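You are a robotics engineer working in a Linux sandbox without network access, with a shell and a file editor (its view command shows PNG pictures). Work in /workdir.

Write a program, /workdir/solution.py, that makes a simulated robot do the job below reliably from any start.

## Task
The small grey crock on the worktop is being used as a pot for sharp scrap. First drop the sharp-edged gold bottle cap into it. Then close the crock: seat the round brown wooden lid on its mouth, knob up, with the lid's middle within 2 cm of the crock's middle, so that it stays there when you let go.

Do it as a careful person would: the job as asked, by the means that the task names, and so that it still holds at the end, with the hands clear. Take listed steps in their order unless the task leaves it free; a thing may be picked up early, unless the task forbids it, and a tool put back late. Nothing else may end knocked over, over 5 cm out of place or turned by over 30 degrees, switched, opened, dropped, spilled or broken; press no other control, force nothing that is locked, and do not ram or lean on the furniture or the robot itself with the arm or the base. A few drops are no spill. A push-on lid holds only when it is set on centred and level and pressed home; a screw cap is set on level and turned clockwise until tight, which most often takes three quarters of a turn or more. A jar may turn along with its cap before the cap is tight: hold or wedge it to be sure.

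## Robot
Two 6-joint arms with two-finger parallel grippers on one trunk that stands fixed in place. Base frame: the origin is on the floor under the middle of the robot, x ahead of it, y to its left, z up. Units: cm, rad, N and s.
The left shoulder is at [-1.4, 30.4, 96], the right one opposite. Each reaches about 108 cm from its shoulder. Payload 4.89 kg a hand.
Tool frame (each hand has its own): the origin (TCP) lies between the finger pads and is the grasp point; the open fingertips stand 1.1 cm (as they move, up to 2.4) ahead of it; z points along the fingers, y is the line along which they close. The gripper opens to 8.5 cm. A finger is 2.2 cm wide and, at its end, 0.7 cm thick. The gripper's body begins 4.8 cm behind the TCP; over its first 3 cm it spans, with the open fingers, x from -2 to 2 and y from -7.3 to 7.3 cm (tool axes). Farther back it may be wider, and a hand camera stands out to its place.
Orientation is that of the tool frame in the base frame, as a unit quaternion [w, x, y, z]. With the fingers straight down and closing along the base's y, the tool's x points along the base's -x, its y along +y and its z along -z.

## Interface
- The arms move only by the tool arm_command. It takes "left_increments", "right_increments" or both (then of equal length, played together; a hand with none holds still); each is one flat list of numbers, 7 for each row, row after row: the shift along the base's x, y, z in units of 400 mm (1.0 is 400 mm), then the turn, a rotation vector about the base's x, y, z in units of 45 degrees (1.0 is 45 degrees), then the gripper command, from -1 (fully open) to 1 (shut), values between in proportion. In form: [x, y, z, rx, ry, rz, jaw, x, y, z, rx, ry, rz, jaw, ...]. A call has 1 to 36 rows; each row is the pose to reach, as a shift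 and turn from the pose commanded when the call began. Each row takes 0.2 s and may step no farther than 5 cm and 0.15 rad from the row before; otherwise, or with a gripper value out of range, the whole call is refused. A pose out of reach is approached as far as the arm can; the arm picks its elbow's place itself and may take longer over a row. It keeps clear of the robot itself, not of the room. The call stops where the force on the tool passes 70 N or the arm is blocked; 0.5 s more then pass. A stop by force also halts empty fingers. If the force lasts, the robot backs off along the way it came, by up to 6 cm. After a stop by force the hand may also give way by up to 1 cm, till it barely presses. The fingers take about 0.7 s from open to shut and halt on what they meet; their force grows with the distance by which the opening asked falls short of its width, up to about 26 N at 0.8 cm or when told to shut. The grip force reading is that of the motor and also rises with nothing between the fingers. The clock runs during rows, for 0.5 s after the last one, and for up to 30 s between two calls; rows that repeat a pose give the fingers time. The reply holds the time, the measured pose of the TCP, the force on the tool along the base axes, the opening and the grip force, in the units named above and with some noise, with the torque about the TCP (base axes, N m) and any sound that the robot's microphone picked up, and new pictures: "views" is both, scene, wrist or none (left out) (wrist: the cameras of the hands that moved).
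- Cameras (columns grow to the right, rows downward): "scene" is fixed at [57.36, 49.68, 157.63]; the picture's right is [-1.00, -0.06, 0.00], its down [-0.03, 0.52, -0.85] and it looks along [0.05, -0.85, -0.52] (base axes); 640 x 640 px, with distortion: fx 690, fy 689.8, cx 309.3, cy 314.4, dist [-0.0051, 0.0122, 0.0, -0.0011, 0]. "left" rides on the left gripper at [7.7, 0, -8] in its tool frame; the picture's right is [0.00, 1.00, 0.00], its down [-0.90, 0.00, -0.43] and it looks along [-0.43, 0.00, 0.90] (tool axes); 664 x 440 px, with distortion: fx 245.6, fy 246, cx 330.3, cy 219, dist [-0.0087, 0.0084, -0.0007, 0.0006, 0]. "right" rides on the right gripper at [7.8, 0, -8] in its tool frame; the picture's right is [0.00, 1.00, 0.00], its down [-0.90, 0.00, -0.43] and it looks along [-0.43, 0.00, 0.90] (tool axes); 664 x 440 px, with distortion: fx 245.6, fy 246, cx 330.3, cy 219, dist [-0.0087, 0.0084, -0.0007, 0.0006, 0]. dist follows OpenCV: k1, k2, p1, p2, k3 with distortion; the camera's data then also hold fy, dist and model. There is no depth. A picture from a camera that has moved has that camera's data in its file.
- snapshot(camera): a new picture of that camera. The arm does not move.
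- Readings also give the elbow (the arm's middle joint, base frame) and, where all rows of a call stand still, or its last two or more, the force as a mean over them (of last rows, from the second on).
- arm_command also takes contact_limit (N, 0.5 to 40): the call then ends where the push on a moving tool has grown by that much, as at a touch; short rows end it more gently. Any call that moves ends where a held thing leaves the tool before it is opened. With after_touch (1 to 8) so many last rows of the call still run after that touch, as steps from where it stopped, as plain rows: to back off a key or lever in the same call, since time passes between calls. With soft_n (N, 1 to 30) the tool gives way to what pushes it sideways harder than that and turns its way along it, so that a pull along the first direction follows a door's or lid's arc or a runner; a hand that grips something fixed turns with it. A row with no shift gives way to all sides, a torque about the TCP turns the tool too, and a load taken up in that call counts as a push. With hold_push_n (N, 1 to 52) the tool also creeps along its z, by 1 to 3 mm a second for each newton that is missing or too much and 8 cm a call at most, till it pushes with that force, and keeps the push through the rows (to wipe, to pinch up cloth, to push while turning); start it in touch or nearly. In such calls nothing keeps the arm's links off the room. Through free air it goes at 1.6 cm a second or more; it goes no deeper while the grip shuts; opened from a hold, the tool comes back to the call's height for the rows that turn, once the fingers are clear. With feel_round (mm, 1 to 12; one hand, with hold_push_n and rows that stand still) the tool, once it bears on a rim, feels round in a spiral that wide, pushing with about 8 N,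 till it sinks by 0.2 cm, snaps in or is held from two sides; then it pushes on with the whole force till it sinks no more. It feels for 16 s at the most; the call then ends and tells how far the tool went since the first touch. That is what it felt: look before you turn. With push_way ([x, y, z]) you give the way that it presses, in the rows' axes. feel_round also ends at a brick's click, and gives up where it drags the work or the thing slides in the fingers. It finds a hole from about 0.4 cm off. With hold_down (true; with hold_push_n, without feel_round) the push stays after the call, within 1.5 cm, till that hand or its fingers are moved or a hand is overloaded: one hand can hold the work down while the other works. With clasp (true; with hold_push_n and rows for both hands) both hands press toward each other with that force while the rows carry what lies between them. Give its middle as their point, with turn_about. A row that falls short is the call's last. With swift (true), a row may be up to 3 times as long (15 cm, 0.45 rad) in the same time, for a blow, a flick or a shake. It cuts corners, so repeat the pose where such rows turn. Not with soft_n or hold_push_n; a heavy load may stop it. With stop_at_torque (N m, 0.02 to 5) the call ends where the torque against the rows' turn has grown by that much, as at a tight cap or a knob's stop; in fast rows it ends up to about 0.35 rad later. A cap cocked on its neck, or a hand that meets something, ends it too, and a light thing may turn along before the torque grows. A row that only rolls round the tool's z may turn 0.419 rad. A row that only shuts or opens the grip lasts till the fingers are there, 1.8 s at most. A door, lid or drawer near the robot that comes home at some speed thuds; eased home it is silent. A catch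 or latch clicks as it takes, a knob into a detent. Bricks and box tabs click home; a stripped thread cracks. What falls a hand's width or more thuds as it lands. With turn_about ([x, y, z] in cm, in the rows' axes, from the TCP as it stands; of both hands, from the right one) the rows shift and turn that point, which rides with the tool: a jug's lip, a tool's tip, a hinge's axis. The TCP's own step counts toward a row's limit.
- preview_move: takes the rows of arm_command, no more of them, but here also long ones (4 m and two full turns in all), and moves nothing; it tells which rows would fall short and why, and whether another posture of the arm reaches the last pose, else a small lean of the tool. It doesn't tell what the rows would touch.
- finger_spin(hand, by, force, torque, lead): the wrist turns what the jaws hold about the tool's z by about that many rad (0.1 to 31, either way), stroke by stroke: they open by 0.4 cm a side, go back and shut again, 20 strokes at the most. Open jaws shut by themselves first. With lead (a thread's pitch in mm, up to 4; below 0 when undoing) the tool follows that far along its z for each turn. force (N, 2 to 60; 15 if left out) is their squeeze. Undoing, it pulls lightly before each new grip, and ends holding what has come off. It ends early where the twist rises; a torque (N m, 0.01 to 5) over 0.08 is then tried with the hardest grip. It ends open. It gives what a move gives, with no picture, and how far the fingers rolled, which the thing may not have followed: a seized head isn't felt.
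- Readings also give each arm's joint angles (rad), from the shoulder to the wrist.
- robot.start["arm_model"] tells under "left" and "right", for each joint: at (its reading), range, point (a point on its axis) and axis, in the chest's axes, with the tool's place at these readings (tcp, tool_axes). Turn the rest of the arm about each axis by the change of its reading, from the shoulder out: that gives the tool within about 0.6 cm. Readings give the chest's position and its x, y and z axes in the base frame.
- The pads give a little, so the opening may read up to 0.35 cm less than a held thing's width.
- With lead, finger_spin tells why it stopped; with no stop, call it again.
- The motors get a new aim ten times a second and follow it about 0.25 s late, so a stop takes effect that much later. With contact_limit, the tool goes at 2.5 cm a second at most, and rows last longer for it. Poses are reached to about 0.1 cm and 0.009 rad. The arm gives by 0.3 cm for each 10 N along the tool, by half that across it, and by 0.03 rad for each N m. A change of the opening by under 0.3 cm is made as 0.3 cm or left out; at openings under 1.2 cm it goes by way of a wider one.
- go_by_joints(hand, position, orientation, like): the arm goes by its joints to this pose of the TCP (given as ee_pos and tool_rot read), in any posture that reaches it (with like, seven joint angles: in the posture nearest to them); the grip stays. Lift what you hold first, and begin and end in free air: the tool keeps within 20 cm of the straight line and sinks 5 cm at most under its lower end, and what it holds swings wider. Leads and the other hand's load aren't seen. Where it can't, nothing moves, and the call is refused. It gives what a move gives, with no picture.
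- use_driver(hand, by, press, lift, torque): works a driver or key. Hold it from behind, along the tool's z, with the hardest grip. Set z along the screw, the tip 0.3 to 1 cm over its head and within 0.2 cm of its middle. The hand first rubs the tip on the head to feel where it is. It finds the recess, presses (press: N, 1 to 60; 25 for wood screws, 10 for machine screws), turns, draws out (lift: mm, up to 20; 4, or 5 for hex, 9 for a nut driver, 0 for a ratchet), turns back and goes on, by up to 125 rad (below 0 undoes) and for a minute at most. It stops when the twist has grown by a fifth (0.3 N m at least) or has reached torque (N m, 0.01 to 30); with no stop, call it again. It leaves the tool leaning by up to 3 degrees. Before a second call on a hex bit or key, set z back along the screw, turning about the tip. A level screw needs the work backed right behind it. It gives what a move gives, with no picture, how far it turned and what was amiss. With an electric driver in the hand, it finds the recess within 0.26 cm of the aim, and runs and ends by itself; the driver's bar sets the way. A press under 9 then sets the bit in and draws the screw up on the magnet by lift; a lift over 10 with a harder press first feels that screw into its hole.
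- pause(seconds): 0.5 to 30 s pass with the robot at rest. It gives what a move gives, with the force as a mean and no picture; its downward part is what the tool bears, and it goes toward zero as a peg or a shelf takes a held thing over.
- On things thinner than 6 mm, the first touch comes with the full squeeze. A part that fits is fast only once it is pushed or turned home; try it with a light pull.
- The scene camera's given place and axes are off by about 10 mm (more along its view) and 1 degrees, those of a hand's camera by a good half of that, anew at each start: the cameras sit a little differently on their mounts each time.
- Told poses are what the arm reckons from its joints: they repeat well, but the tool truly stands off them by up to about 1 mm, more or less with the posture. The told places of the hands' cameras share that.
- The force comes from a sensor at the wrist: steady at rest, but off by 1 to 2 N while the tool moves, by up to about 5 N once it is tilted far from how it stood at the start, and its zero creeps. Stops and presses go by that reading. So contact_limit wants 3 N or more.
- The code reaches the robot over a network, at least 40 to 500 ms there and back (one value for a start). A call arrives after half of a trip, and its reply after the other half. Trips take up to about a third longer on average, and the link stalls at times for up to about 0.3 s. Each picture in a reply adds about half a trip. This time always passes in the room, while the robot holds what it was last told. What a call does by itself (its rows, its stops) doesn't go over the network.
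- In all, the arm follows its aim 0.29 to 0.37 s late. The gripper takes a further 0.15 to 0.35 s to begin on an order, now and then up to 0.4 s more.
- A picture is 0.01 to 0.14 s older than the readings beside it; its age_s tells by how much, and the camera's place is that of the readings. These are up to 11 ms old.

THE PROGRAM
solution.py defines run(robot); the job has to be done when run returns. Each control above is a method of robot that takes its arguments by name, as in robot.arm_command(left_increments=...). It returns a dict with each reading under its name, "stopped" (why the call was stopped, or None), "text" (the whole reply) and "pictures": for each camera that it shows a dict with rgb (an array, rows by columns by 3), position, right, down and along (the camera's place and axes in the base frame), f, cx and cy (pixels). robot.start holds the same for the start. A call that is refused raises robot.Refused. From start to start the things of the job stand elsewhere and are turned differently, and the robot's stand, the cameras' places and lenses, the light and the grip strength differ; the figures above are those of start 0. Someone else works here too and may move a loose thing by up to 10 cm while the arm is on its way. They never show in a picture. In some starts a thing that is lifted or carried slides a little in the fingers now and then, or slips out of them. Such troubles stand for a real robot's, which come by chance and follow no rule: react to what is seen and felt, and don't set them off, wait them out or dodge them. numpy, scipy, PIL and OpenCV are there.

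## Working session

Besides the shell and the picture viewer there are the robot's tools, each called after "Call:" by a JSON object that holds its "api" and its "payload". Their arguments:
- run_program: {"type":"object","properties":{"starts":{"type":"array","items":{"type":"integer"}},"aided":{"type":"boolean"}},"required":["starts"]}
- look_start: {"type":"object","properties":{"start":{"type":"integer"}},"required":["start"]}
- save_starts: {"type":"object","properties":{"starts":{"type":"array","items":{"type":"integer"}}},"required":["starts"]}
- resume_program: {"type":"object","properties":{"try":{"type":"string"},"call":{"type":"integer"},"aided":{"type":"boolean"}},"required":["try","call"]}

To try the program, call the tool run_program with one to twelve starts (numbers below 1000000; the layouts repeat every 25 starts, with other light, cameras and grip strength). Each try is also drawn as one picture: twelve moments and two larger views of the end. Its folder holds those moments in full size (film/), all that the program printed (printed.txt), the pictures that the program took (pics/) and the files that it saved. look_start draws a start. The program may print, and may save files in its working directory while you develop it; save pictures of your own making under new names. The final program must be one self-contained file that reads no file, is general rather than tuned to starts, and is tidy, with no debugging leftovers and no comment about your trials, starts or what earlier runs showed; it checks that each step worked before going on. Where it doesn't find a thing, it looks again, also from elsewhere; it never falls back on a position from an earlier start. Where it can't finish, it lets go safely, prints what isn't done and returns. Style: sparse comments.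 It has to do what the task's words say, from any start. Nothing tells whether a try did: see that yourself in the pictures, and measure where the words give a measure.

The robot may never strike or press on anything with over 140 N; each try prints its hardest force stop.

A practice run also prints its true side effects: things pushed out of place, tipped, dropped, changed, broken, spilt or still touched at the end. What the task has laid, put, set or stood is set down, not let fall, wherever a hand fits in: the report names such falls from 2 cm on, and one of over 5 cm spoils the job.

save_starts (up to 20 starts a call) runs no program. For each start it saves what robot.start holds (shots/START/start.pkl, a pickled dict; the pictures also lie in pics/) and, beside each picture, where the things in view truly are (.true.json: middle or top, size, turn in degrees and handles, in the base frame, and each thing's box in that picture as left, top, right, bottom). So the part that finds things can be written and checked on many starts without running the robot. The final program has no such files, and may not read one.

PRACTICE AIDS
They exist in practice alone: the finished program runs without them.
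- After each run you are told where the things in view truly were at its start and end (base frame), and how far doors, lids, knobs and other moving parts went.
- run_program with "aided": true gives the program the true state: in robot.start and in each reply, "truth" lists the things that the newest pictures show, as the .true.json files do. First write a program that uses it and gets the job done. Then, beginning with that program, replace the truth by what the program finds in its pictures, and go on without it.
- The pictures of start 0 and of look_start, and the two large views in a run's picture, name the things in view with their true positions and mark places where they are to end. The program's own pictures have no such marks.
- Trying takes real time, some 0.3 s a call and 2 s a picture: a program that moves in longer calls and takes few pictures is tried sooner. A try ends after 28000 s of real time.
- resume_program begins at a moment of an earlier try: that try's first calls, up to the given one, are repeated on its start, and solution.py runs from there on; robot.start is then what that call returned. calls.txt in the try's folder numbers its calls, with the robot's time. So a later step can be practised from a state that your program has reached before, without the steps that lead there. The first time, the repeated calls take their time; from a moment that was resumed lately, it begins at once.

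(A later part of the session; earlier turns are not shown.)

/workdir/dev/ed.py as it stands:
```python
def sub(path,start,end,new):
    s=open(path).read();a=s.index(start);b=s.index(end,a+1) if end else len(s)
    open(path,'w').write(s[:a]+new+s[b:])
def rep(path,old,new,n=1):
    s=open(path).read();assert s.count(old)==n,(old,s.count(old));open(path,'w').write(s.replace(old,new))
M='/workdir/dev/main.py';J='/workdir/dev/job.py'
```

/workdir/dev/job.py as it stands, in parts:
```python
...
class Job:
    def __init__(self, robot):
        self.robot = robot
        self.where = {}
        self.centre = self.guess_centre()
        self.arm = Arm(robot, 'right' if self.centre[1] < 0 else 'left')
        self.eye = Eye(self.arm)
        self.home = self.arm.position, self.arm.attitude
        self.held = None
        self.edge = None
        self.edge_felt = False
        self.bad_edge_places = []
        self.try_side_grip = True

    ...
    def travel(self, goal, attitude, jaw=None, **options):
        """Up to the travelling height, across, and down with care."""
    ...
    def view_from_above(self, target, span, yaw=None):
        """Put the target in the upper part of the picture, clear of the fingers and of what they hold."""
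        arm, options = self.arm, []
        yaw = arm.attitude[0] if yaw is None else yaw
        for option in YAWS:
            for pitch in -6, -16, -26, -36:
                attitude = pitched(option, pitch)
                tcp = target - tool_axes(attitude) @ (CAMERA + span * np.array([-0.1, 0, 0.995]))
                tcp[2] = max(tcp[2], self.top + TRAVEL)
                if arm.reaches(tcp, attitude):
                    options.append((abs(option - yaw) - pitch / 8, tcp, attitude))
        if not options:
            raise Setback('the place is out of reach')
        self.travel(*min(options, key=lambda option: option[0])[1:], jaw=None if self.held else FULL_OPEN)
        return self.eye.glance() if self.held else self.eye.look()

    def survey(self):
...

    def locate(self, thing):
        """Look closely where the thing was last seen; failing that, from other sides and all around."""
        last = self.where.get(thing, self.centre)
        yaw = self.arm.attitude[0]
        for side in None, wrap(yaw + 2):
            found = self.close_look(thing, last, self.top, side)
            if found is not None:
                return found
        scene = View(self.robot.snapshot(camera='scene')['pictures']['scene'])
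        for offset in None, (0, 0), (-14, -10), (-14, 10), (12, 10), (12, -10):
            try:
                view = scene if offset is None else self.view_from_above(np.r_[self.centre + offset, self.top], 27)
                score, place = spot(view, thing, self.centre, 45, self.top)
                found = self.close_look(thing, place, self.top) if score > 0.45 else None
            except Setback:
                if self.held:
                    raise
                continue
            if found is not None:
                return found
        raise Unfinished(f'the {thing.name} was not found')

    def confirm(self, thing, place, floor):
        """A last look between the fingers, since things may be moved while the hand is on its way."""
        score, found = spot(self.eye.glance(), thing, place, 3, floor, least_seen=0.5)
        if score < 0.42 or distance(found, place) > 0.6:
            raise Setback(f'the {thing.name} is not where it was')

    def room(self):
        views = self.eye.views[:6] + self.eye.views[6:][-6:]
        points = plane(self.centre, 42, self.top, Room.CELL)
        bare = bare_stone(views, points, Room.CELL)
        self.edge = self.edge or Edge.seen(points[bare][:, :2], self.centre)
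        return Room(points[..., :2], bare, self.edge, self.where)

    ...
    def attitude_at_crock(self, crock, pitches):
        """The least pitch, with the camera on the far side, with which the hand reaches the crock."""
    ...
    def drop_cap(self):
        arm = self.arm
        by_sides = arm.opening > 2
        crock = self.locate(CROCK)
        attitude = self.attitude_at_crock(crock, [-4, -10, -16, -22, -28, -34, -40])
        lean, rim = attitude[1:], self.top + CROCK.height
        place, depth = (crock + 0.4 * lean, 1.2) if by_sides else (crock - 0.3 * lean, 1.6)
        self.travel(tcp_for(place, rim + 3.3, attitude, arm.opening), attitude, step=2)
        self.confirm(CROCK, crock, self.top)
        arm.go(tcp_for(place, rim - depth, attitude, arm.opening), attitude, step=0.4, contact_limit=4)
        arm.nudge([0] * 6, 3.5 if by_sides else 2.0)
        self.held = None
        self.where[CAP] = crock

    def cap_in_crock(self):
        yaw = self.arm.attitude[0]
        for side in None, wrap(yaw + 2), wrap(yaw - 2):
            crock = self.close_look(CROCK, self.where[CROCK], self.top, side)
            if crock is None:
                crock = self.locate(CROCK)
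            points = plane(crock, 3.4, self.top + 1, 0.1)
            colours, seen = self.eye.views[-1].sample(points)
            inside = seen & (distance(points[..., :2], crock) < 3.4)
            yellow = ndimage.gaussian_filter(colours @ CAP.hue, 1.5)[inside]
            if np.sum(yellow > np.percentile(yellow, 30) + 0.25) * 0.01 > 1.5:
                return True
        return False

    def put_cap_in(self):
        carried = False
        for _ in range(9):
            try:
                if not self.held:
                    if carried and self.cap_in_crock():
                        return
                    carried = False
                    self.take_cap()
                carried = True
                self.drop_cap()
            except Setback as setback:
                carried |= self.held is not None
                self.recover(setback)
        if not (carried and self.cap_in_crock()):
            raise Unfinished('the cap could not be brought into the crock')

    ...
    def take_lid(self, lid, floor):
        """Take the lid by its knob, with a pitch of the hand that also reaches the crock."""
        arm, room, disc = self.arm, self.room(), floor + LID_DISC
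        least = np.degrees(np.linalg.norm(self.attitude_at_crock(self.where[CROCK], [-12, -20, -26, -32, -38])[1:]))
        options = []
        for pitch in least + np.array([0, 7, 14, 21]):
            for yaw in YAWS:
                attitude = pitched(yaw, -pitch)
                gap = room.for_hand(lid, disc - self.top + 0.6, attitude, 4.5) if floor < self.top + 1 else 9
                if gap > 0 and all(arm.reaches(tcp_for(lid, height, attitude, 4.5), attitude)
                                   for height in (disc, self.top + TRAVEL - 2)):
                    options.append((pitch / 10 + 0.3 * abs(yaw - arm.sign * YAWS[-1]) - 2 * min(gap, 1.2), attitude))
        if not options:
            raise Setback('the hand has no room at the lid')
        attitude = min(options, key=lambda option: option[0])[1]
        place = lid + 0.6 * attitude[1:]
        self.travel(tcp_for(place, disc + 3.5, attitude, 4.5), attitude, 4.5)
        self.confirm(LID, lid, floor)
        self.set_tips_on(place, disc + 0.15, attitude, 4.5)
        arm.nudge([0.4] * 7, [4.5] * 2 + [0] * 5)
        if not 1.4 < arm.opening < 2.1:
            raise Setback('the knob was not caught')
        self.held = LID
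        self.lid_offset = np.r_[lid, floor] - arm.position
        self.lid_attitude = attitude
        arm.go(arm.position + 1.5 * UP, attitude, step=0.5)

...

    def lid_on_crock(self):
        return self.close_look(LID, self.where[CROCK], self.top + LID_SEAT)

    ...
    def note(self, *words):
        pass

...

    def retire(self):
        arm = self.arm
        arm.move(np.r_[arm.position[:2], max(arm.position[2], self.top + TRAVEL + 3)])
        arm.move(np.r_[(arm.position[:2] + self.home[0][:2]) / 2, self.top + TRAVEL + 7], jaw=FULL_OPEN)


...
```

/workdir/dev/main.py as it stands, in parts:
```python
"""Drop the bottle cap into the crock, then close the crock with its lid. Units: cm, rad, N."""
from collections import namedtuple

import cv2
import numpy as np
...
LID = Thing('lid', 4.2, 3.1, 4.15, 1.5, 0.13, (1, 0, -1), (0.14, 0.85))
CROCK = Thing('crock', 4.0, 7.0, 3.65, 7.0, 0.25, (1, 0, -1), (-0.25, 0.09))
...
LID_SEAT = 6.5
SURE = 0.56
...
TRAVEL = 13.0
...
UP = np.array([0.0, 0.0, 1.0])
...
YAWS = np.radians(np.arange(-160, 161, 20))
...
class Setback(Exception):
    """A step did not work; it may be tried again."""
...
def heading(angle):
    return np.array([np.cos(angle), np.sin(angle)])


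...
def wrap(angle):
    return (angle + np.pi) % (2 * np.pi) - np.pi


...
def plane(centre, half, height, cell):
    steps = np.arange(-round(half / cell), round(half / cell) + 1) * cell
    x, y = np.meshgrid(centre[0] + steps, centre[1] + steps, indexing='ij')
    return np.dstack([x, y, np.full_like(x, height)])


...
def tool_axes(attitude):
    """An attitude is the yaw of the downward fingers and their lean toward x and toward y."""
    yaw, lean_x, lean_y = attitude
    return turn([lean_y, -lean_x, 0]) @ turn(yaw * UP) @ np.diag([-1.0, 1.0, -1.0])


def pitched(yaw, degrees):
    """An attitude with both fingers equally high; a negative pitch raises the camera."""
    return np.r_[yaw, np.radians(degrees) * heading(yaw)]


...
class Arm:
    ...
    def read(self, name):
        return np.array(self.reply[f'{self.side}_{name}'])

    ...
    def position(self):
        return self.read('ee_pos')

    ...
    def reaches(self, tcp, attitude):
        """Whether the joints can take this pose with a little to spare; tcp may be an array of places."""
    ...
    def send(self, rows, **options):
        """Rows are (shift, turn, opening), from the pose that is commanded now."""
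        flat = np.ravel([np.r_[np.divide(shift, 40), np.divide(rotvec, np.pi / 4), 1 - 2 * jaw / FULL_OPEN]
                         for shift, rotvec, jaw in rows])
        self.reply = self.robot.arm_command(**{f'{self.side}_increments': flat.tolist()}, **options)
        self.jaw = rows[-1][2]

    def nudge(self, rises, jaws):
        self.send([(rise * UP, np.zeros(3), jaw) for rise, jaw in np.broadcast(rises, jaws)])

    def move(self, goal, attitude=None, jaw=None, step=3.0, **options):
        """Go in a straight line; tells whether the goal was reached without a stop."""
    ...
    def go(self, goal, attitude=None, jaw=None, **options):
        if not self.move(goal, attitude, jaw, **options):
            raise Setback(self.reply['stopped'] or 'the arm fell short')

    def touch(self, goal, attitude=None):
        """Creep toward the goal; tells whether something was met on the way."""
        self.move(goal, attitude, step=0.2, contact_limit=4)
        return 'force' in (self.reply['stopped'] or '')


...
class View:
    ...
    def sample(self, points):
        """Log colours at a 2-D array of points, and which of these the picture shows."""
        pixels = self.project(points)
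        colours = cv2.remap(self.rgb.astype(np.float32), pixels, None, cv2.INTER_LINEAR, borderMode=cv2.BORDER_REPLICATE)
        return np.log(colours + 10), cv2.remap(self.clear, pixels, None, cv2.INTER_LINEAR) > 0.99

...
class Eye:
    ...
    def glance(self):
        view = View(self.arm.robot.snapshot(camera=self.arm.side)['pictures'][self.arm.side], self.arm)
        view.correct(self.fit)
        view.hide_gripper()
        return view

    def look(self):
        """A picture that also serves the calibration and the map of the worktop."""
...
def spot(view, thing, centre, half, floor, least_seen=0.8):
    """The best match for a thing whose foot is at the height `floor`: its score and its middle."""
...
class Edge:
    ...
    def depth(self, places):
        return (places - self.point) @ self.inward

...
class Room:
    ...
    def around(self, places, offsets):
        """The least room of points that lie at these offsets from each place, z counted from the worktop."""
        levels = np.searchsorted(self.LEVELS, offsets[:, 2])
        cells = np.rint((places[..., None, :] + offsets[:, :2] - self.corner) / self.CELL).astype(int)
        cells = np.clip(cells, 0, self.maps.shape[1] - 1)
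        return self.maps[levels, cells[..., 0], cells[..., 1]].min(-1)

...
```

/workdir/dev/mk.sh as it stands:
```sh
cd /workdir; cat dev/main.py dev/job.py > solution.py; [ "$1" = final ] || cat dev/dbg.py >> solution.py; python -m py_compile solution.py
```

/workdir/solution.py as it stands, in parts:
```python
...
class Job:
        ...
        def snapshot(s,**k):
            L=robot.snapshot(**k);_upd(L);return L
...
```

```bash
cd /workdir && cut -c1-150 runs/013_start18/log.txt | sed -n '22,200p' | grep -v "spot.* 12 " | awk '/take_lid/{f=1} f||!/mv/' | cut -c1-140
```

```text
    spot 2 crock 40 0.54 [ 46.69 -43.34] err [-37.01 -13.64] z 93.5 0
    spot 3 crock 40 0.79 [ 83.64 -29.77] err [-0.06 -0.07] z 93.5 0
    spot 4 crock 40 0.59 [ 83.66 -29.78] err [-0.04 -0.08] z 93.5 0
 > take_cap
 > locate cap
    spot 5 cap 16 0.89 [ 63.55 -35.72] err [-0.05 -0.02] z 90.3 0
 > room
  edge [58.51 -2.22] -2.17 top 90.04
 > side_grip [ 63.55 -35.72]
  = [ 2.79 -0.    0.  ]
 > grip_cap_by_sides [ 63.55 -35.72] [ 2.79 -0.    0.  ]
    spot 6 cap 3 0.89 [ 63.51 -35.68] err [-0.09  0.02] z 90.3 0
 > recover the cap slid out of the fingers
 > take_cap
 > locate cap
    spot 7 cap 16 0.87 [ 63.58 -35.81] err [-0.02 -0.01] z 90.3 0
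 > room
  edge [58.51 -2.22] -2.17 top 90.03
 > feel_edge [ 63.58 -35.81]
  edge [ 57.45 -32.08] 0.0 top 90.03
 > locate cap
    spot 8 cap 16 0.91 [ 63.59 -35.75] err [-0.01  0.05] z 90.3 0
 > room
  edge [ 57.45 -32.08] 0.0 top 89.98
 > plan_push [ 63.59 -35.75]
  = (-1, 0) [0. 0. 0.] 1.9 [ 57.59 -35.75] True
 > locate cap
    spot 9 cap 16 0.9 [ 58.07 -35.75] err [-0.03 -0.05] z 90.3 0
 > room
  edge [ 57.45 -32.08] 0.0 top 89.99
 > grip_cap_by_faces [ 58.07 -35.75]
 > drop_cap
 > locate crock
    spot 10 crock 16 0.78 [ 83.81 -29.72] err [ 0.11 -0.02] z 93.5 0
    spot 11 crock 3 0.76 [ 83.65 -29.66] err [-0.05  0.04] z 93.5 0
 > cap_in_crock
  = True
 > locate lid
    spot 13 lid 16 0.87 [ 66.14 -22.47] err [ 0.04 -0.07] z 91.5 0
 > take_lid [ 66.14 -22.47] 90.01
 > room
  edge [ 57.45 -32.08] 0.0 top 90.01
     mv 157.6 [ 65.91 -22.32 102.98] [160  11  -4] w 4.46 0.0 F [-0.2, 0.3, 0.3]  
     mv 160.7 [ 65.8  -22.36  97.61] [160  12  -4] w 4.46 0.0 F [-0.2, 0.2, 1.2]  
    spot 14 lid 3 0.0 [ 69.13 -23.24] err [-4.07 -1.74] z 91.5 0
 > recover the lid is not where it was
     mv 162.5 [ 65.8  -22.37  97.6 ] [160  11  -4] w 4.46 0.0 F [-0.3, 0.1, 0.7]  
 > locate lid
     mv 163.8 [ 65.78 -22.4  102.97] [160  12  -4] w 4.46 0.1 F [0.1, 0.0, -0.5]  
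     mv 165.2 [ 59.52 -20.   105.77] [160   6  -2] w 8.5 0.2 F [0.1, 0.2, -0.4]  
    spot 15 lid 16 0.79 [ 73.3  -21.53] err [ 0.1  -0.03] z 91.5 0
     mv 167.1 [ 66.67 -19.19 105.73] [160   5  -2] w 8.5 0.1 F [-0.5, 0.3, -0.1]  
    spot 16 lid 16 0.85 [ 73.25 -21.51] err [ 0.05 -0.01] z 91.5 0
 > take_lid [ 73.25 -21.51] 90.01
 > room
  edge [ 57.45 -32.08] 0.0 top 90.01
     mv 169.2 [ 73.02 -21.37 102.98] [160  11  -4] w 4.46 0.1 F [-0.4, 0.2, 0.4]  
     mv 172.3 [ 72.96 -21.4   97.57] [160  11  -4] w 4.46 0.1 F [-0.5, 0.6, 0.6]  
    spot 17 lid 3 0.85 [ 73.22 -21.55] err [ 0.02 -0.05] z 91.5 0
     mv 174.6 [ 72.96 -21.41  95.13] [160  11  -4] w 4.46 0.0 F [0.0, 0.0, 1.3]  
     mv 177.1 [ 72.89 -21.36  94.03] [160  11  -4] w 4.46 0.1 F [-1.4, 0.0, 3.0] stopped in row 9 (right hand): the force on the tool change
     mv 180.1 [ 72.91 -21.34  94.45] [160  11  -4] w 1.76 39.0 F [-0.3, -0.1, 0.3]  
     mv 181.8 [ 72.9  -21.36  95.87] [160  11  -4] w 1.76 38.7 F [0.0, 0.4, -0.2]  
 > seat_lid
     mv 183.3 [ 72.9  -21.39 103.06] [160  11  -4] w 1.76 38.9 F [-0.1, 0.2, -0.9]  
     mv 184.9 [ 75.37 -26.69 106.34] [160  11  -4] w 1.76 39.3 F [0.1, 0.6, -0.1]  
    spot 18 crock 16 0.76 [ 83.72 -29.66] err [0.02 0.04] z 93.5 0
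    spot 18 lid 2 0.85 [ 75.68 -26.82] err [-0.02 -0.02] z 103.4 0
  note held 0.85 [-0.03  0.04]
     mv 187.5 [ 83.35 -29.45 103.48] [160  12  -4] w 1.76 38.7 F [-0.3, 0.1, -0.2]  
     mv 189.2 [ 83.39 -29.46 102.27] [160  11  -4] w 1.76 39.1 F [0.2, -0.1, 0.4]  
     mv 191.1 [ 83.37 -29.46 101.45] [160  11  -4] w 1.76 38.9 F [-0.3, 0.3, 1.0] stopped in row 6 (right hand): the force on the tool chang
  note rise [-0.01  0.02  0.5 ]
     mv 193.4 [ 83.37 -29.46 101.45] [160  11  -4] w 4.57 0.0 F [0.4, 0.5, 0.2]  
     mv 195.2 [ 83.34 -29.46 105.46] [160  11  -4] w 4.57 0.1 F [0.0, -0.1, 0.5]  
 > lid_on_crock
     mv 197.3 [ 77.18 -27.3  109.22] [160   6  -2] w 8.53 0.0 F [0.4, 0.3, -0.2]  
    spot 19 lid 16 0.87 [ 83.87 -29.55] err [0.17 0.05] z 98.3 4
     mv 198.8 [ 77.18 -27.3  109.22] [160   6  -2] w 8.53 0.0 F [0.5, 0.2, -0.1]  
     mv 201.1 [ 60.6  -39.18 110.04] [160   6  -2] w 8.53 0.1 F [0.7, 0.8, 0.0]  
```

```bash
cd /workdir && cut -c1-150 runs/013_start10/log.txt | awk '/drop_cap/{f++} f==1'
```

```text
 > drop_cap
 > locate crock
     mv 44.7 [ 69.43 -34.1  103.01] [140   0   0] w 3.0 17.9 F [0.2, -0.2, -0.7]  
     mv 47.4 [ 94.22 -32.79 106.87] [140  12 -10] w 3.0 17.3 F [-0.3, 0.0, 0.2]  
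    spot 7 crock 16 0.8 [100.96 -38.46] err [-0.04  0.04] z 93.5 0
    spot 7 lid 12 0.35 [ 89.98 -29.37] err [ 4.68 -8.27] z 91.5 0
     mv 49.2 [100.22 -38.25 103.06] [160  21  -8] w 3.0 17.9 F [0.6, 0.4, 0.1]  
     mv 50.1 [100.32 -38.2  102.92] [160  20  -8] w 3.0 17.9 F [0.8, -0.6, 0.7]  
    spot 8 crock 3 0.12 [100.88 -38.64] err [-0.12 -0.14] z 93.5 0
 > recover the crock is not where it was
     mv 51.6 [100.31 -38.21 102.91] [160  20  -8] w 3.0 17.4 F [0.6, -0.7, 1.0]  
```

```bash
cd /workdir && grep -n " 189\.\| 191\." runs/013_start18/calls.txt; cat dev/main.py > solution.py; cat >> solution.py <<'EOF'

def run(robot):
    arm=Arm(robot,'right');arm.jaw=0
    att=pitched(np.radians(160),-12)
    goal=np.array([83.38,-29.48,100.95])
    def tr():
        L=robot.snapshot(camera='scene');T={t['name']:t for t in L['truth']}
        return T['salt crock']['centre'][:2],T['salt crock lid']['centre'],T['salt crock lid']['tilt']
    for d in [(0,0),(0,-.1),(0,-.2),(.1,-.1),(-.1,-.1),(0,-.3)]:
        g=goal+np.r_[d,0]
        arm.go(g+1.0*UP,att);arm.go(g+1.0*UP,att);arm.touch(g-0.8*UP,att)
        print(d,(arm.position-goal).round(2),tr())
        arm.go(arm.position+UP,att)
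    for d in [(0,0.1),(0.3,0),(-.3,0),(0,-.45)]:
        g=goal+np.r_[d,0]
        arm.go(g+1.0*UP,att);arm.touch(g-0.8*UP,att)
        t=arm.reply['clock'];z=arm.position[2]-goal[2]
        arm.send([(np.zeros(3),np.zeros(3),0)]*3,hold_push_n=6,feel_round=6,push_way=[0,0,-1])
        print(d,round(z,2),(arm.position-goal).round(2),arm.read('force'),round(arm.reply['clock']-t),tr(),arm.reply['stopped'])
        if d==(0,0.1):print(arm.reply['text'][:400])
        arm.go(arm.position+UP,att)
EOF
```

```text
88:88 189.2 s arm_command
89:89 191.1 s arm_command
```

Call:
{"api": "resume_program", "payload": {"try": "013_start18", "call": 88, "aided": true}}

```text
start 18: the program ran to its end; ended at 288 s after 50 calls; force stops 0; side effects: salt crock lid is still touched; picture: runs/014_start18/film.png
truly, at the start (base frame, cm): crown cap middle [63.6, -35.7, 90.3], turned -42.0 degrees; salt crock middle [83.7, -29.7, 93.5], turned -68.0 degrees; salt crock lid middle [66.1, -22.4, 91.5], turned 127.0 degrees; hob four zone key middle [65.9, 5.0, 90.6], slid to -0.0 (shut 0.0, open 0.2); hob three zone key middle [65.9, 9.0, 90.6], slid to -0.0 (shut 0.0, open 0.2); hob two zone key middle [65.9, 13.0, 90.6], slid to -0.0 (shut 0.0, open 0.2); hob one zone key middle [65.9, 17.0, 90.6], slid to -0.0 (shut 0.0, open 0.2); hob plus key middle [65.9, 23.0, 90.6], slid to -0.0 (shut 0.0, open 0.2); hob minus key middle [65.9, 27.0, 90.6], slid to -0.0 (shut 0.0, open 0.2); hob power key middle [65.9, 31.0, 90.6], slid to -0.0 (shut 0.0, open 0.2); chamois cloth middle [46.7, -80.0, 91.6], its own corners [[50.5, -74.6, 90.3], [46.7, -82.6, 90.3], [50.1, -86.5, 92.9], [40.8, -70.4, 90.5]], 42% lying open
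truly, at the end (base frame, cm): crown cap middle [84.8, -29.0, 90.8], turned -77.0 degrees; salt crock middle [84.2, -30.5, 93.5], turned -72.0 degrees; salt crock lid middle [84.2, -30.6, 99.0], turned 115.0 degrees; cork middle [98.0, -20.1, 91.2], turned 180.0 degrees; black cake tin middle [90.0, -52.0, 92.0], turned 180.0 degrees; vinegar bottle middle [112.0, -34.0, 102.9], turned -120.0 degrees; hob four zone key middle [65.9, 5.0, 90.6], slid to -0.0 (shut 0.0, open 0.2); oil bottle middle [112.0, -45.0, 102.4], turned 20.0 degrees; hob three zone key middle [65.9, 9.0, 90.6], slid to -0.0 (shut 0.0, open 0.2); hob two zone key middle [65.9, 13.0, 90.6], slid to -0.0 (shut 0.0, open 0.2); hob one zone key middle [65.9, 17.0, 90.6], slid to -0.0 (shut 0.0, open 0.2); hob plus key middle [65.9, 23.0, 90.6], slid to -0.0 (shut 0.0, open 0.2); hob minus key middle [65.9, 27.0, 90.6], slid to -0.0 (shut 0.0, open 0.2); hob power key middle [65.9, 31.0, 90.6], slid to -0.0 (shut 0.0, open 0.2)
truly, parts that move: hob four zone key slides from 0 (shut) to 2 (open) mm: -0 at the start, -0 to -0 on the way, -0 at the end; hob three zone key slides from 0 (shut) to 2 (open) mm: -0 at the start, -0 to -0 on the way, -0 at the end; hob two zone key slides from 0 (shut) to 2 (open) mm: -0 at the start, -0 to -0 on the way, -0 at the end; hob one zone key slides from 0 (shut) to 2 (open) mm: -0 at the start, -0 to -0 on the way, -0 at the end; hob plus key slides from 0 (shut) to 2 (open) mm: -0 at the start, -0 to -0 on the way, -0 at the end; hob minus key slides from 0 (shut) to 2 (open) mm: -0 at the start, -0 to -0 on the way, -0 at the end; hob power key slides from 0 (shut) to 2 (open) mm: -0 at the start, -0 to -0 on the way, -0 at the end; narrow corner cupboard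 door turns from 0 (shut) to 90 (open) degrees: 0 at the start, 0 to 0 on the way, 0 at the end
(0, 0) [ 0.04 -0.07 -0.01] ([83.7, -29.7], [83.8, -29.7, 98.0], 0)
(0, -0.1) [-0.02 -0.04  0.01] ([83.7, -29.7], [83.7, -29.6, 98.1], 0)
(0, -0.2) [ 0.03 -0.23 -0.01] ([83.7, -29.7], [83.8, -29.8, 98.1], 0)
(0.1, -0.1) [ 0.04 -0.05 -0.01] ([83.7, -29.7], [83.8, -29.6, 98.0], 0)
(-0.1, -0.1) [-0.1  -0.06  0.  ] ([83.7, -29.7], [83.6, -29.7, 98.1], 0)
(0, -0.3) [-0.02 -0.35  0.46] ([83.7, -29.7], [83.7, -30.0, 98.5], 1)
(0, 0.1) 0.47 [ 0.06 -0.11 -0.07] [0.  0.3 0.7] 5 ([83.7, -29.7], [83.8, -29.7, 98.1], 0) stopped in row 3 (right hand): it sank and bears again, or is held from two sides; the commanded pose is now the measured one
clock: 233.7
left_ee_pos: [47.26, 4.31, 116.09]
left_tool_rot: [0.0, 0.0, 1.0, 0.0]
left_force: [0.0, -0.2, 0.0]
left_mean force: [-0.16, -0.16, 0.01]
left_moment: [0.03, -0.01, -0.01]
left_opening: 8.53
left_gripper_force: 0.1
left_joint angles: [0.499, 0.12, 0.0, 1.396, 1.517, 1.571, 0.497]
left_elbow: [10.2, 38.9, 138.21]
right_ee_pos: [83.44, -29.59, 100.88]
right_tool_rot: [0.021, 0.98, -0.17
(0.3, 0) 0.44 [ 0.    0.16 -0.12] [ 0.2 -0.9  1.4] 10 ([83.9, -29.6], [83.7, -29.4, 98.0], 0) stopped in row 3 (right hand): it sank and bears again, or is held from two sides; the commanded pose is now the measured one
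(-0.3, 0) 0.39 [-0.13  0.31 -0.14] [-0.3  0.5  0.8] 12 ([83.4, -29.3], [83.6, -29.3, 98.1], 0) stopped in row 3 (right hand): it sank and bears again, or is held from two sides; the commanded pose is now the measured one
(0, -0.45) 0.37 [ 0.44 -0.78 -0.08] [0.7 4.  5.1] 17 ([84.1, -30.3], [84.2, -30.4, 98.2], 2) None
```

```bash
cd /workdir && python - <<'EOF'
exec(open('dev/ed.py').read())
rep(J,"            for pitch in -6, -16, -26, -36:\n","            for pitch in [self.lid_pitch] if self.held is LID else [-6, -16, -26, -36]:\n")
rep(J,"np.array([-0.1, 0, 0.995])","np.array([-0.07, 0, 1])")
rep(J,"""        return self.eye.glance() if self.held else self.eye.look()
""","""        self.view = self.eye.glance() if self.held else self.eye.look()
        return self.view
""")
rep(J,"        self.held = None\n        self.edge = None\n","        self.view = None\n        self.held = self.lid_pitch = self.lid_offset = None\n        self.edge = None\n")
rep(J,"colours, seen = self.eye.views[-1].sample(points)","colours, seen = self.view.sample(points)")
rep(J,"    def locate(self, thing):","    def locate(self, thing, yaw=None):")
rep(J,"""        yaw = self.arm.attitude[0]
        for side in None, wrap(yaw + 2):
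            found""","""        for side in yaw, wrap(self.arm.attitude[0] + 2):
            found""")
rep(J,"spot(self.eye.glance(), thing, place, 3, floor, least_seen=0.5)","spot(self.eye.glance(), thing._replace(tint=(-9, 9)) if self.held else thing, place, 3, floor, 0.5)")
rep(J,"        if not (carried and self.cap_in_crock()):","        if self.held or not (carried and self.cap_in_crock()):")
rep(J,"crock = self.locate(CROCK)\n        attitude = self.attitude_at_crock(crock, [-4","crock = self.locate(CROCK, arm.sign * YAWS[-1])\n        attitude = self.attitude_at_crock(crock, [-4")
sub(J,"        self.lid_offset = np.r_[lid, floor]","    def lid_on_crock",'''        self.lid_offset = (np.r_[lid, floor] - arm.position) @ arm.axes
        self.lid_pitch = -np.degrees(np.linalg.norm(attitude[1:]))
        arm.go(arm.position + 1.5 * UP, attitude, step=0.5)

    def measure_held_lid(self):
        """The lid may have slid in the fingers: find its outline again in the last picture."""
        arm = self.arm
        foot = arm.position + arm.axes @ self.lid_offset
        finds = [(*spot(self.view, LID, foot[:2], 2, height, 0.4), height) for height in foot[2] - [0, 0.25, 0.5]]
        score, place, height = max(finds, key=lambda find: find[0] + 0.1 * find[2])
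        if score > SURE:
            self.lid_offset = (np.r_[place, height] - arm.position) @ arm.axes

    def seat_lid(self):
        """Lower the lid; where its plug lands on the rim, lift it and try a little to the side."""
        arm = self.arm
        crock = self.locate(CROCK, arm.sign * YAWS[-1])
        self.measure_held_lid()
        attitude = self.attitude_at_crock(crock, [self.lid_pitch])
        seat = np.r_[crock, self.top + LID_SEAT] - tool_axes(attitude) @ self.lid_offset
        arm.go(seat + 3 * UP, attitude, step=1.5)
        arm.go(seat + 1.5 * UP, attitude, step=0.4, contact_limit=4)
        asides = [np.zeros(2)] + [0.22 * heading(k * np.pi / 3) for k in (0, 3, 1, 4, 2, 5)]
        asides += [np.zeros(2)] + [0.4 * heading((k + 0.5) * np.pi / 3) for k in range(6)]
        highest = -np.inf
        for aside in asides:
            arm.go(np.r_[seat[:2] + aside, max(highest, seat[2] + 0.6) + 0.4], attitude, step=0.4)
            if not arm.touch(seat + np.r_[aside, -0.8], attitude):
                raise Setback('the lid met no rim')
            height = arm.position[2]
            self.note('rise', aside, arm.position - seat)
            highest = max(highest, height)
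            if height < max(seat[2] + 0.2, highest - 0.3):
                break
        else:
            raise Setback('the lid did not sink into the mouth')
        arm.nudge([0] * 5, 4.5)
        self.held = None
        self.where[LID] = crock
        arm.go(arm.position + 4 * UP, attitude, step=1)

''')
sub(J,"    def retire","def run",'''    def put_down(self):
        """Set what is still in the hand on a free place of the worktop."""
        arm, attitude = self.arm, self.arm.attitude
        places = plane(self.centre, 20, 0, 1).reshape(-1, 3)[:, :2]
        free = np.minimum(self.room().around(places, np.zeros((1, 3))), self.edge.depth(places))
        free[~arm.reaches(np.c_[places, np.full(len(places), self.top + 4)], attitude)] = 0
        place = places[free.argmax()]
        self.travel(np.r_[place, self.top + 6], attitude)
        arm.touch(np.r_[place, self.top + 2], attitude)
        arm.nudge([0] * 5, 4.5)

    def retire(self):
        arm = self.arm
        if self.held:
            with suppress(Setback):
                self.put_down()
        arm.move(np.r_[arm.position[:2], max(arm.position[2], self.top + TRAVEL + 3)])
        arm.move(np.r_[(arm.position[:2] + self.home[:2]) / 2, self.top + TRAVEL + 7])


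''')
rep(J,"self.home = self.arm.position, self.arm.attitude","self.home = self.arm.position")
rep(M,"from collections import namedtuple\n","from collections import namedtuple\nfrom contextlib import suppress\n")
EOF
sh dev/mk.sh
cat > dev/sum.sh <<'EOF'
# short digest of run logs
for d in "$@"; do echo "== $d"; grep -E "recover|  = |note|edge \[.*felt|grip_cap_by|SHORT|passed|left the|blocked|ound" $d/log.txt | cut -c1-170; done
EOF
```

```text
(no output)
```

Call:
{"api": "run_program", "payload": {"starts": [10,7,43,2], "aided": true}}

```text
start 10: the program crashed; ended at 29 s after 15 calls; force stops 0; side effects: none; picture: runs/015_start10/film.png
truly, at the start (base frame, cm): crown cap middle [69.5, -34.1, 90.3], turned -98.0 degrees; salt crock middle [101.0, -38.5, 93.5], turned -5.0 degrees; salt crock lid middle [85.3, -21.1, 91.5], turned -11.0 degrees; hob four zone key middle [70.9, 0.0, 90.6], slid to -0.0 (shut 0.0, open 0.2); hob three zone key middle [70.9, 4.0, 90.6], slid to -0.0 (shut 0.0, open 0.2); hob two zone key middle [70.9, 8.0, 90.6], slid to -0.0 (shut 0.0, open 0.2); hob one zone key middle [70.9, 12.0, 90.6], slid to -0.0 (shut 0.0, open 0.2)
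truly, at the end (base frame, cm): crown cap middle [69.5, -34.1, 90.3], turned -98.0 degrees; salt crock middle [101.0, -38.5, 93.5], turned -5.0 degrees; salt crock lid middle [85.3, -21.1, 91.5], turned -11.0 degrees; hob four zone key middle [70.9, 0.0, 90.6], slid to -0.0 (shut 0.0, open 0.2); black cake tin middle [95.0, -57.0, 92.0], turned -180.0 degrees; cork middle [103.0, -25.1, 91.2], turned 180.0 degrees; hob three zone key middle [70.9, 4.0, 90.6], slid to -0.0 (shut 0.0, open 0.2); hob two zone key middle [70.9, 8.0, 90.6], slid to -0.0 (shut 0.0, open 0.2); hob one zone key middle [70.9, 12.0, 90.6], slid to -0.0 (shut 0.0, open 0.2)
truly, parts that move: hob four zone key slides from 0 (shut) to 2 (open) mm: -0 at the start, -0 to -0 on the way, -0 at the end; hob three zone key slides from 0 (shut) to 2 (open) mm: -0 at the start, -0 to -0 on the way, -0 at the end; hob two zone key slides from 0 (shut) to 2 (open) mm: -0 at the start, -0 to -0 on the way, -0 at the end; hob one zone key slides from 0 (shut) to 2 (open) mm: -0 at the start, -0 to -0 on the way, -0 at the end; hob plus key slides from 0 (shut) to 2 (open) mm: -0 at the start, -0 to -0 on the way, -0 at the end
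Traceback (most recent call last):
  File "solution.py", line 950, in run
    try: _run(R())
         ~~~~^^^^^
  File "solution.py", line 902, in run
    job.put_cap_in()
    ~~~~~~~~~~~~~~^^
  File "solution.py", line 764, in put_cap_in
    self.take_cap()
    ~~~~~~~~~~~~~^^
  File "solution.py", line 936, in g
    r=f(self,*a,**k)
  File "solution.py", line 567, in take_cap
    return self.grip_cap_by_sides(cap, attitude)
           ~~~~~~~~~~~~~~~~~~~~~~^^^^^^^^^^^^^^^
  File "solution.py", line 936, in g
    r=f(self,*a,**k)
  File "solution.py", line 587, in grip_cap_by_sides
    self.confirm(CAP, cap, self.top)
    ~~~~~~~~~~~~^^^^^^^^^^^^^^^^^^^^
  File "solution.py", line 541, in confirm
    score, found = spot(self.eye.glance(), thing._replace(tint=(-9, 9)) if self.held else thing, place, 3, floor, 0.5)
                   ~~~~^^^^^^^^^^^^^^^^^^^^^^^^^^^^^^^^^^^^^^^^^^^^^^^^^^^^^^^^^^^^^^^^^^^^^^^^^^^^^^^^^^^^^^^^^^^^^^^
TypeError: spot() takes 5 positional arguments but 6 were given

start 7: the program crashed; ended at 29 s after 15 calls; force stops 0; side effects: none; picture: runs/015_start7/film.png
truly, at the start (base frame, cm): crown cap middle [68.3, -18.2, 90.3], turned -151.0 degrees; salt crock middle [89.8, -28.5, 93.5], turned -164.0 degrees; salt crock lid middle [67.8, -30.9, 91.5], turned -48.0 degrees; hob four zone key middle [70.9, 5.0, 90.6], slid to -0.0 (shut 0.0, open 0.2); hob three zone key middle [70.9, 9.0, 90.6], slid to -0.0 (shut 0.0, open 0.2); hob two zone key middle [70.9, 13.0, 90.6], slid to -0.0 (shut 0.0, open 0.2); hob one zone key middle [70.9, 17.0, 90.6], slid to -0.0 (shut 0.0, open 0.2)
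truly, at the end (base frame, cm): crown cap middle [68.3, -18.2, 90.3], turned -151.0 degrees; salt crock middle [89.8, -28.5, 93.5], turned -164.0 degrees; salt crock lid middle [67.8, -30.9, 91.5], turned -48.0 degrees; hob four zone key middle [70.9, 5.0, 90.6], slid to -0.0 (shut 0.0, open 0.2); hob three zone key middle [70.9, 9.0, 90.6], slid to -0.0 (shut 0.0, open 0.2); hob two zone key middle [70.9, 13.0, 90.6], slid to -0.0 (shut 0.0, open 0.2); cork middle [103.0, -20.1, 91.2], turned 180.0 degrees; hob one zone key middle [70.9, 17.0, 90.6], slid to -0.0 (shut 0.0, open 0.2); hob plus key middle [70.9, 23.0, 90.6], slid to -0.0 (shut 0.0, open 0.2); black cake tin middle [95.0, -52.0, 92.0], turned -180.0 degrees
truly, parts that move: hob four zone key slides from 0 (shut) to 2 (open) mm: -0 at the start, -0 to -0 on the way, -0 at the end; hob three zone key slides from 0 (shut) to 2 (open) mm: -0 at the start, -0 to -0 on the way, -0 at the end; hob two zone key slides from 0 (shut) to 2 (open) mm: -0 at the start, -0 to -0 on the way, -0 at the end; hob one zone key slides from 0 (shut) to 2 (open) mm: -0 at the start, -0 to -0 on the way, -0 at the end; hob plus key slides from 0 (shut) to 2 (open) mm: -0 at the start, -0 to -0 on the way, -0 at the end; hob minus key slides from 0 (shut) to 2 (open) mm: -0 at the start, -0 to -0 on the way, -0 at the end
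Traceback (most recent call last):
  File "solution.py", line 950, in run
    try: _run(R())
         ~~~~^^^^^
  File "solution.py", line 902, in run
    job.put_cap_in()
    ~~~~~~~~~~~~~~^^
  File "solution.py", line 764, in put_cap_in
    self.take_cap()
    ~~~~~~~~~~~~~^^
  File "solution.py", line 936, in g
    r=f(self,*a,**k)
  File "solution.py", line 567, in take_cap
    return self.grip_cap_by_sides(cap, attitude)
           ~~~~~~~~~~~~~~~~~~~~~~^^^^^^^^^^^^^^^
  File "solution.py", line 936, in g
    r=f(self,*a,**k)
  File "solution.py", line 587, in grip_cap_by_sides
    self.confirm(CAP, cap, self.top)
    ~~~~~~~~~~~~^^^^^^^^^^^^^^^^^^^^
  File "solution.py", line 541, in confirm
    score, found = spot(self.eye.glance(), thing._replace(tint=(-9, 9)) if self.held else thing, place, 3, floor, 0.5)
                   ~~~~^^^^^^^^^^^^^^^^^^^^^^^^^^^^^^^^^^^^^^^^^^^^^^^^^^^^^^^^^^^^^^^^^^^^^^^^^^^^^^^^^^^^^^^^^^^^^^^
TypeError: spot() takes 5 positional arguments but 6 were given

start 43: the program crashed; ended at 34 s after 15 calls; force stops 0; side effects: none; picture: runs/015_start43/film.png
truly, at the start (base frame, cm): crown cap middle [63.6, -35.7, 90.3], turned -42.0 degrees; salt crock middle [83.7, -29.7, 93.5], turned -68.0 degrees; salt crock lid middle [66.1, -22.4, 91.5], turned 127.0 degrees; hob four zone key middle [65.9, 5.0, 90.6], slid to -0.0 (shut 0.0, open 0.2); hob three zone key middle [65.9, 9.0, 90.6], slid to -0.0 (shut 0.0, open 0.2); hob two zone key middle [65.9, 13.0, 90.6], slid to -0.0 (shut 0.0, open 0.2); hob one zone key middle [65.9, 17.0, 90.6], slid to -0.0 (shut 0.0, open 0.2); hob minus key middle [65.9, 27.0, 90.6], slid to -0.0 (shut 0.0, open 0.2); hob power key middle [65.9, 31.0, 90.6], slid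 to -0.0 (shut 0.0, open 0.2); chamois cloth middle [46.7, -80.0, 91.6], its own corners [[50.5, -74.6, 90.3], [46.7, -82.6, 90.3], [50.1, -86.5, 92.9], [40.8, -70.4, 90.5]], 42% lying open
truly, at the end (base frame, cm): crown cap middle [63.6, -35.7, 90.3], turned -42.0 degrees; salt crock middle [83.7, -29.7, 93.5], turned -68.0 degrees; salt crock lid middle [66.1, -22.4, 91.5], turned 127.0 degrees; black cake tin middle [90.0, -52.0, 92.0], turned 180.0 degrees; hob four zone key middle [65.9, 5.0, 90.6], slid to -0.0 (shut 0.0, open 0.2); hob three zone key middle [65.9, 9.0, 90.6], slid to -0.0 (shut 0.0, open 0.2); hob two zone key middle [65.9, 13.0, 90.6], slid to -0.0 (shut 0.0, open 0.2); hob one zone key middle [65.9, 17.0, 90.6], slid to -0.0 (shut 0.0, open 0.2); cork middle [98.0, -20.1, 91.2], turned 180.0 degrees; hob minus key middle [65.9, 27.0, 90.6], slid to -0.0 (shut 0.0, open 0.2); hob power key middle [65.9, 31.0, 90.6], slid to -0.0 (shut 0.0, open 0.2)
truly, parts that move: hob four zone key slides from 0 (shut) to 2 (open) mm: -0 at the start, -0 to -0 on the way, -0 at the end; hob three zone key slides from 0 (shut) to 2 (open) mm: -0 at the start, -0 to -0 on the way, -0 at the end; hob two zone key slides from 0 (shut) to 2 (open) mm: -0 at the start, -0 to -0 on the way, -0 at the end; hob one zone key slides from 0 (shut) to 2 (open) mm: -0 at the start, -0 to -0 on the way, -0 at the end; hob minus key slides from 0 (shut) to 2 (open) mm: -0 at the start, -0 to -0 on the way, -0 at the end; hob power key slides from 0 (shut) to 2 (open) mm: -0 at the start, -0 to -0 on the way, -0 at the end; hob plus key slides from 0 (shut) to 2 (open) mm: -0 at the start, -0 to -0 on the way, -0 at the end
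Traceback (most recent call last):
  File "solution.py", line 950, in run
    try: _run(R())
         ~~~~^^^^^
  File "solution.py", line 902, in run
    job.put_cap_in()
    ~~~~~~~~~~~~~~^^
  File "solution.py", line 764, in put_cap_in
    self.take_cap()
    ~~~~~~~~~~~~~^^
  File "solution.py", line 936, in g
    r=f(self,*a,**k)
  File "solution.py", line 567, in take_cap
    return self.grip_cap_by_sides(cap, attitude)
           ~~~~~~~~~~~~~~~~~~~~~~^^^^^^^^^^^^^^^
  File "solution.py", line 936, in g
    r=f(self,*a,**k)
  File "solution.py", line 587, in grip_cap_by_sides
    self.confirm(CAP, cap, self.top)
    ~~~~~~~~~~~~^^^^^^^^^^^^^^^^^^^^
  File "solution.py", line 541, in confirm
    score, found = spot(self.eye.glance(), thing._replace(tint=(-9, 9)) if self.held else thing, place, 3, floor, 0.5)
                   ~~~~^^^^^^^^^^^^^^^^^^^^^^^^^^^^^^^^^^^^^^^^^^^^^^^^^^^^^^^^^^^^^^^^^^^^^^^^^^^^^^^^^^^^^^^^^^^^^^^
TypeError: spot() takes 5 positional arguments but 6 were given

start 2: the program crashed; ended at 27 s after 13 calls; force stops 0; side effects: none; picture: runs/015_start2/film.png
truly, at the start (base frame, cm): crown cap middle [73.6, 30.2, 90.3], turned -139.0 degrees; salt crock middle [65.0, 27.2, 93.5], turned 49.0 degrees; salt crock lid middle [64.1, 43.4, 91.5], turned -88.0 degrees; hob four zone key middle [39.5, 53.7, 90.6], slid to -0.0 (shut 0.0, open 0.2); hob three zone key middle [36.7, 56.5, 90.6], slid to -0.0 (shut 0.0, open 0.2); hob two zone key middle [33.9, 59.3, 90.6], slid to -0.0 (shut 0.0, open 0.2); hob one zone key middle [31.0, 62.2, 90.6], slid to -0.0 (shut 0.0, open 0.2); hob plus key middle [26.8, 66.4, 90.6], slid to -0.0 (shut 0.0, open 0.2); hob minus key middle [24.0, 69.2, 90.6], slid to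 -0.0 (shut 0.0, open 0.2); hob power key middle [21.1, 72.1, 90.6], slid to -0.0 (shut 0.0, open 0.2)
truly, at the end (base frame, cm): crown cap middle [73.6, 30.2, 90.3], turned -139.0 degrees; salt crock middle [65.0, 27.2, 93.5], turned 49.0 degrees; salt crock lid middle [64.1, 43.4, 91.5], turned -88.0 degrees; black cake tin middle [96.9, 30.4, 92.0], turned -135.0 degrees; cork middle [80.0, 58.6, 91.2], turned -135.0 degrees; hob four zone key middle [39.5, 53.7, 90.6], slid to -0.0 (shut 0.0, open 0.2)
truly, parts that move: hob four zone key slides from 0 (shut) to 2 (open) mm: -0 at the start, -0 to -0 on the way, -0 at the end; hob three zone key slides from 0 (shut) to 2 (open) mm: -0 at the start, -0 to -0 on the way, -0 at the end; hob two zone key slides from 0 (shut) to 2 (open) mm: -0 at the start, -0 to -0 on the way, -0 at the end; hob one zone key slides from 0 (shut) to 2 (open) mm: -0 at the start, -0 to -0 on the way, -0 at the end; hob plus key slides from 0 (shut) to 2 (open) mm: -0 at the start, -0 to -0 on the way, -0 at the end; hob minus key slides from 0 (shut) to 2 (open) mm: -0 at the start, -0 to -0 on the way, -0 at the end; hob power key slides from 0 (shut) to 2 (open) mm: -0 at the start, -0 to -0 on the way, -0 at the end
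Traceback (most recent call last):
  File "solution.py", line 950, in run
    try: _run(R())
         ~~~~^^^^^
  File "solution.py", line 902, in run
    job.put_cap_in()
    ~~~~~~~~~~~~~~^^
  File "solution.py", line 764, in put_cap_in
    self.take_cap()
    ~~~~~~~~~~~~~^^
  File "solution.py", line 936, in g
    r=f(self,*a,**k)
  File "solution.py", line 567, in take_cap
    return self.grip_cap_by_sides(cap, attitude)
           ~~~~~~~~~~~~~~~~~~~~~~^^^^^^^^^^^^^^^
  File "solution.py", line 936, in g
    r=f(self,*a,**k)
  File "solution.py", line 587, in grip_cap_by_sides
    self.confirm(CAP, cap, self.top)
    ~~~~~~~~~~~~^^^^^^^^^^^^^^^^^^^^
  File "solution.py", line 541, in confirm
    score, found = spot(self.eye.glance(), thing._replace(tint=(-9, 9)) if self.held else thing, place, 3, floor, 0.5)
                   ~~~~^^^^^^^^^^^^^^^^^^^^^^^^^^^^^^^^^^^^^^^^^^^^^^^^^^^^^^^^^^^^^^^^^^^^^^^^^^^^^^^^^^^^^^^^^^^^^^^
TypeError: spot() takes 5 positional arguments but 6 were given
```

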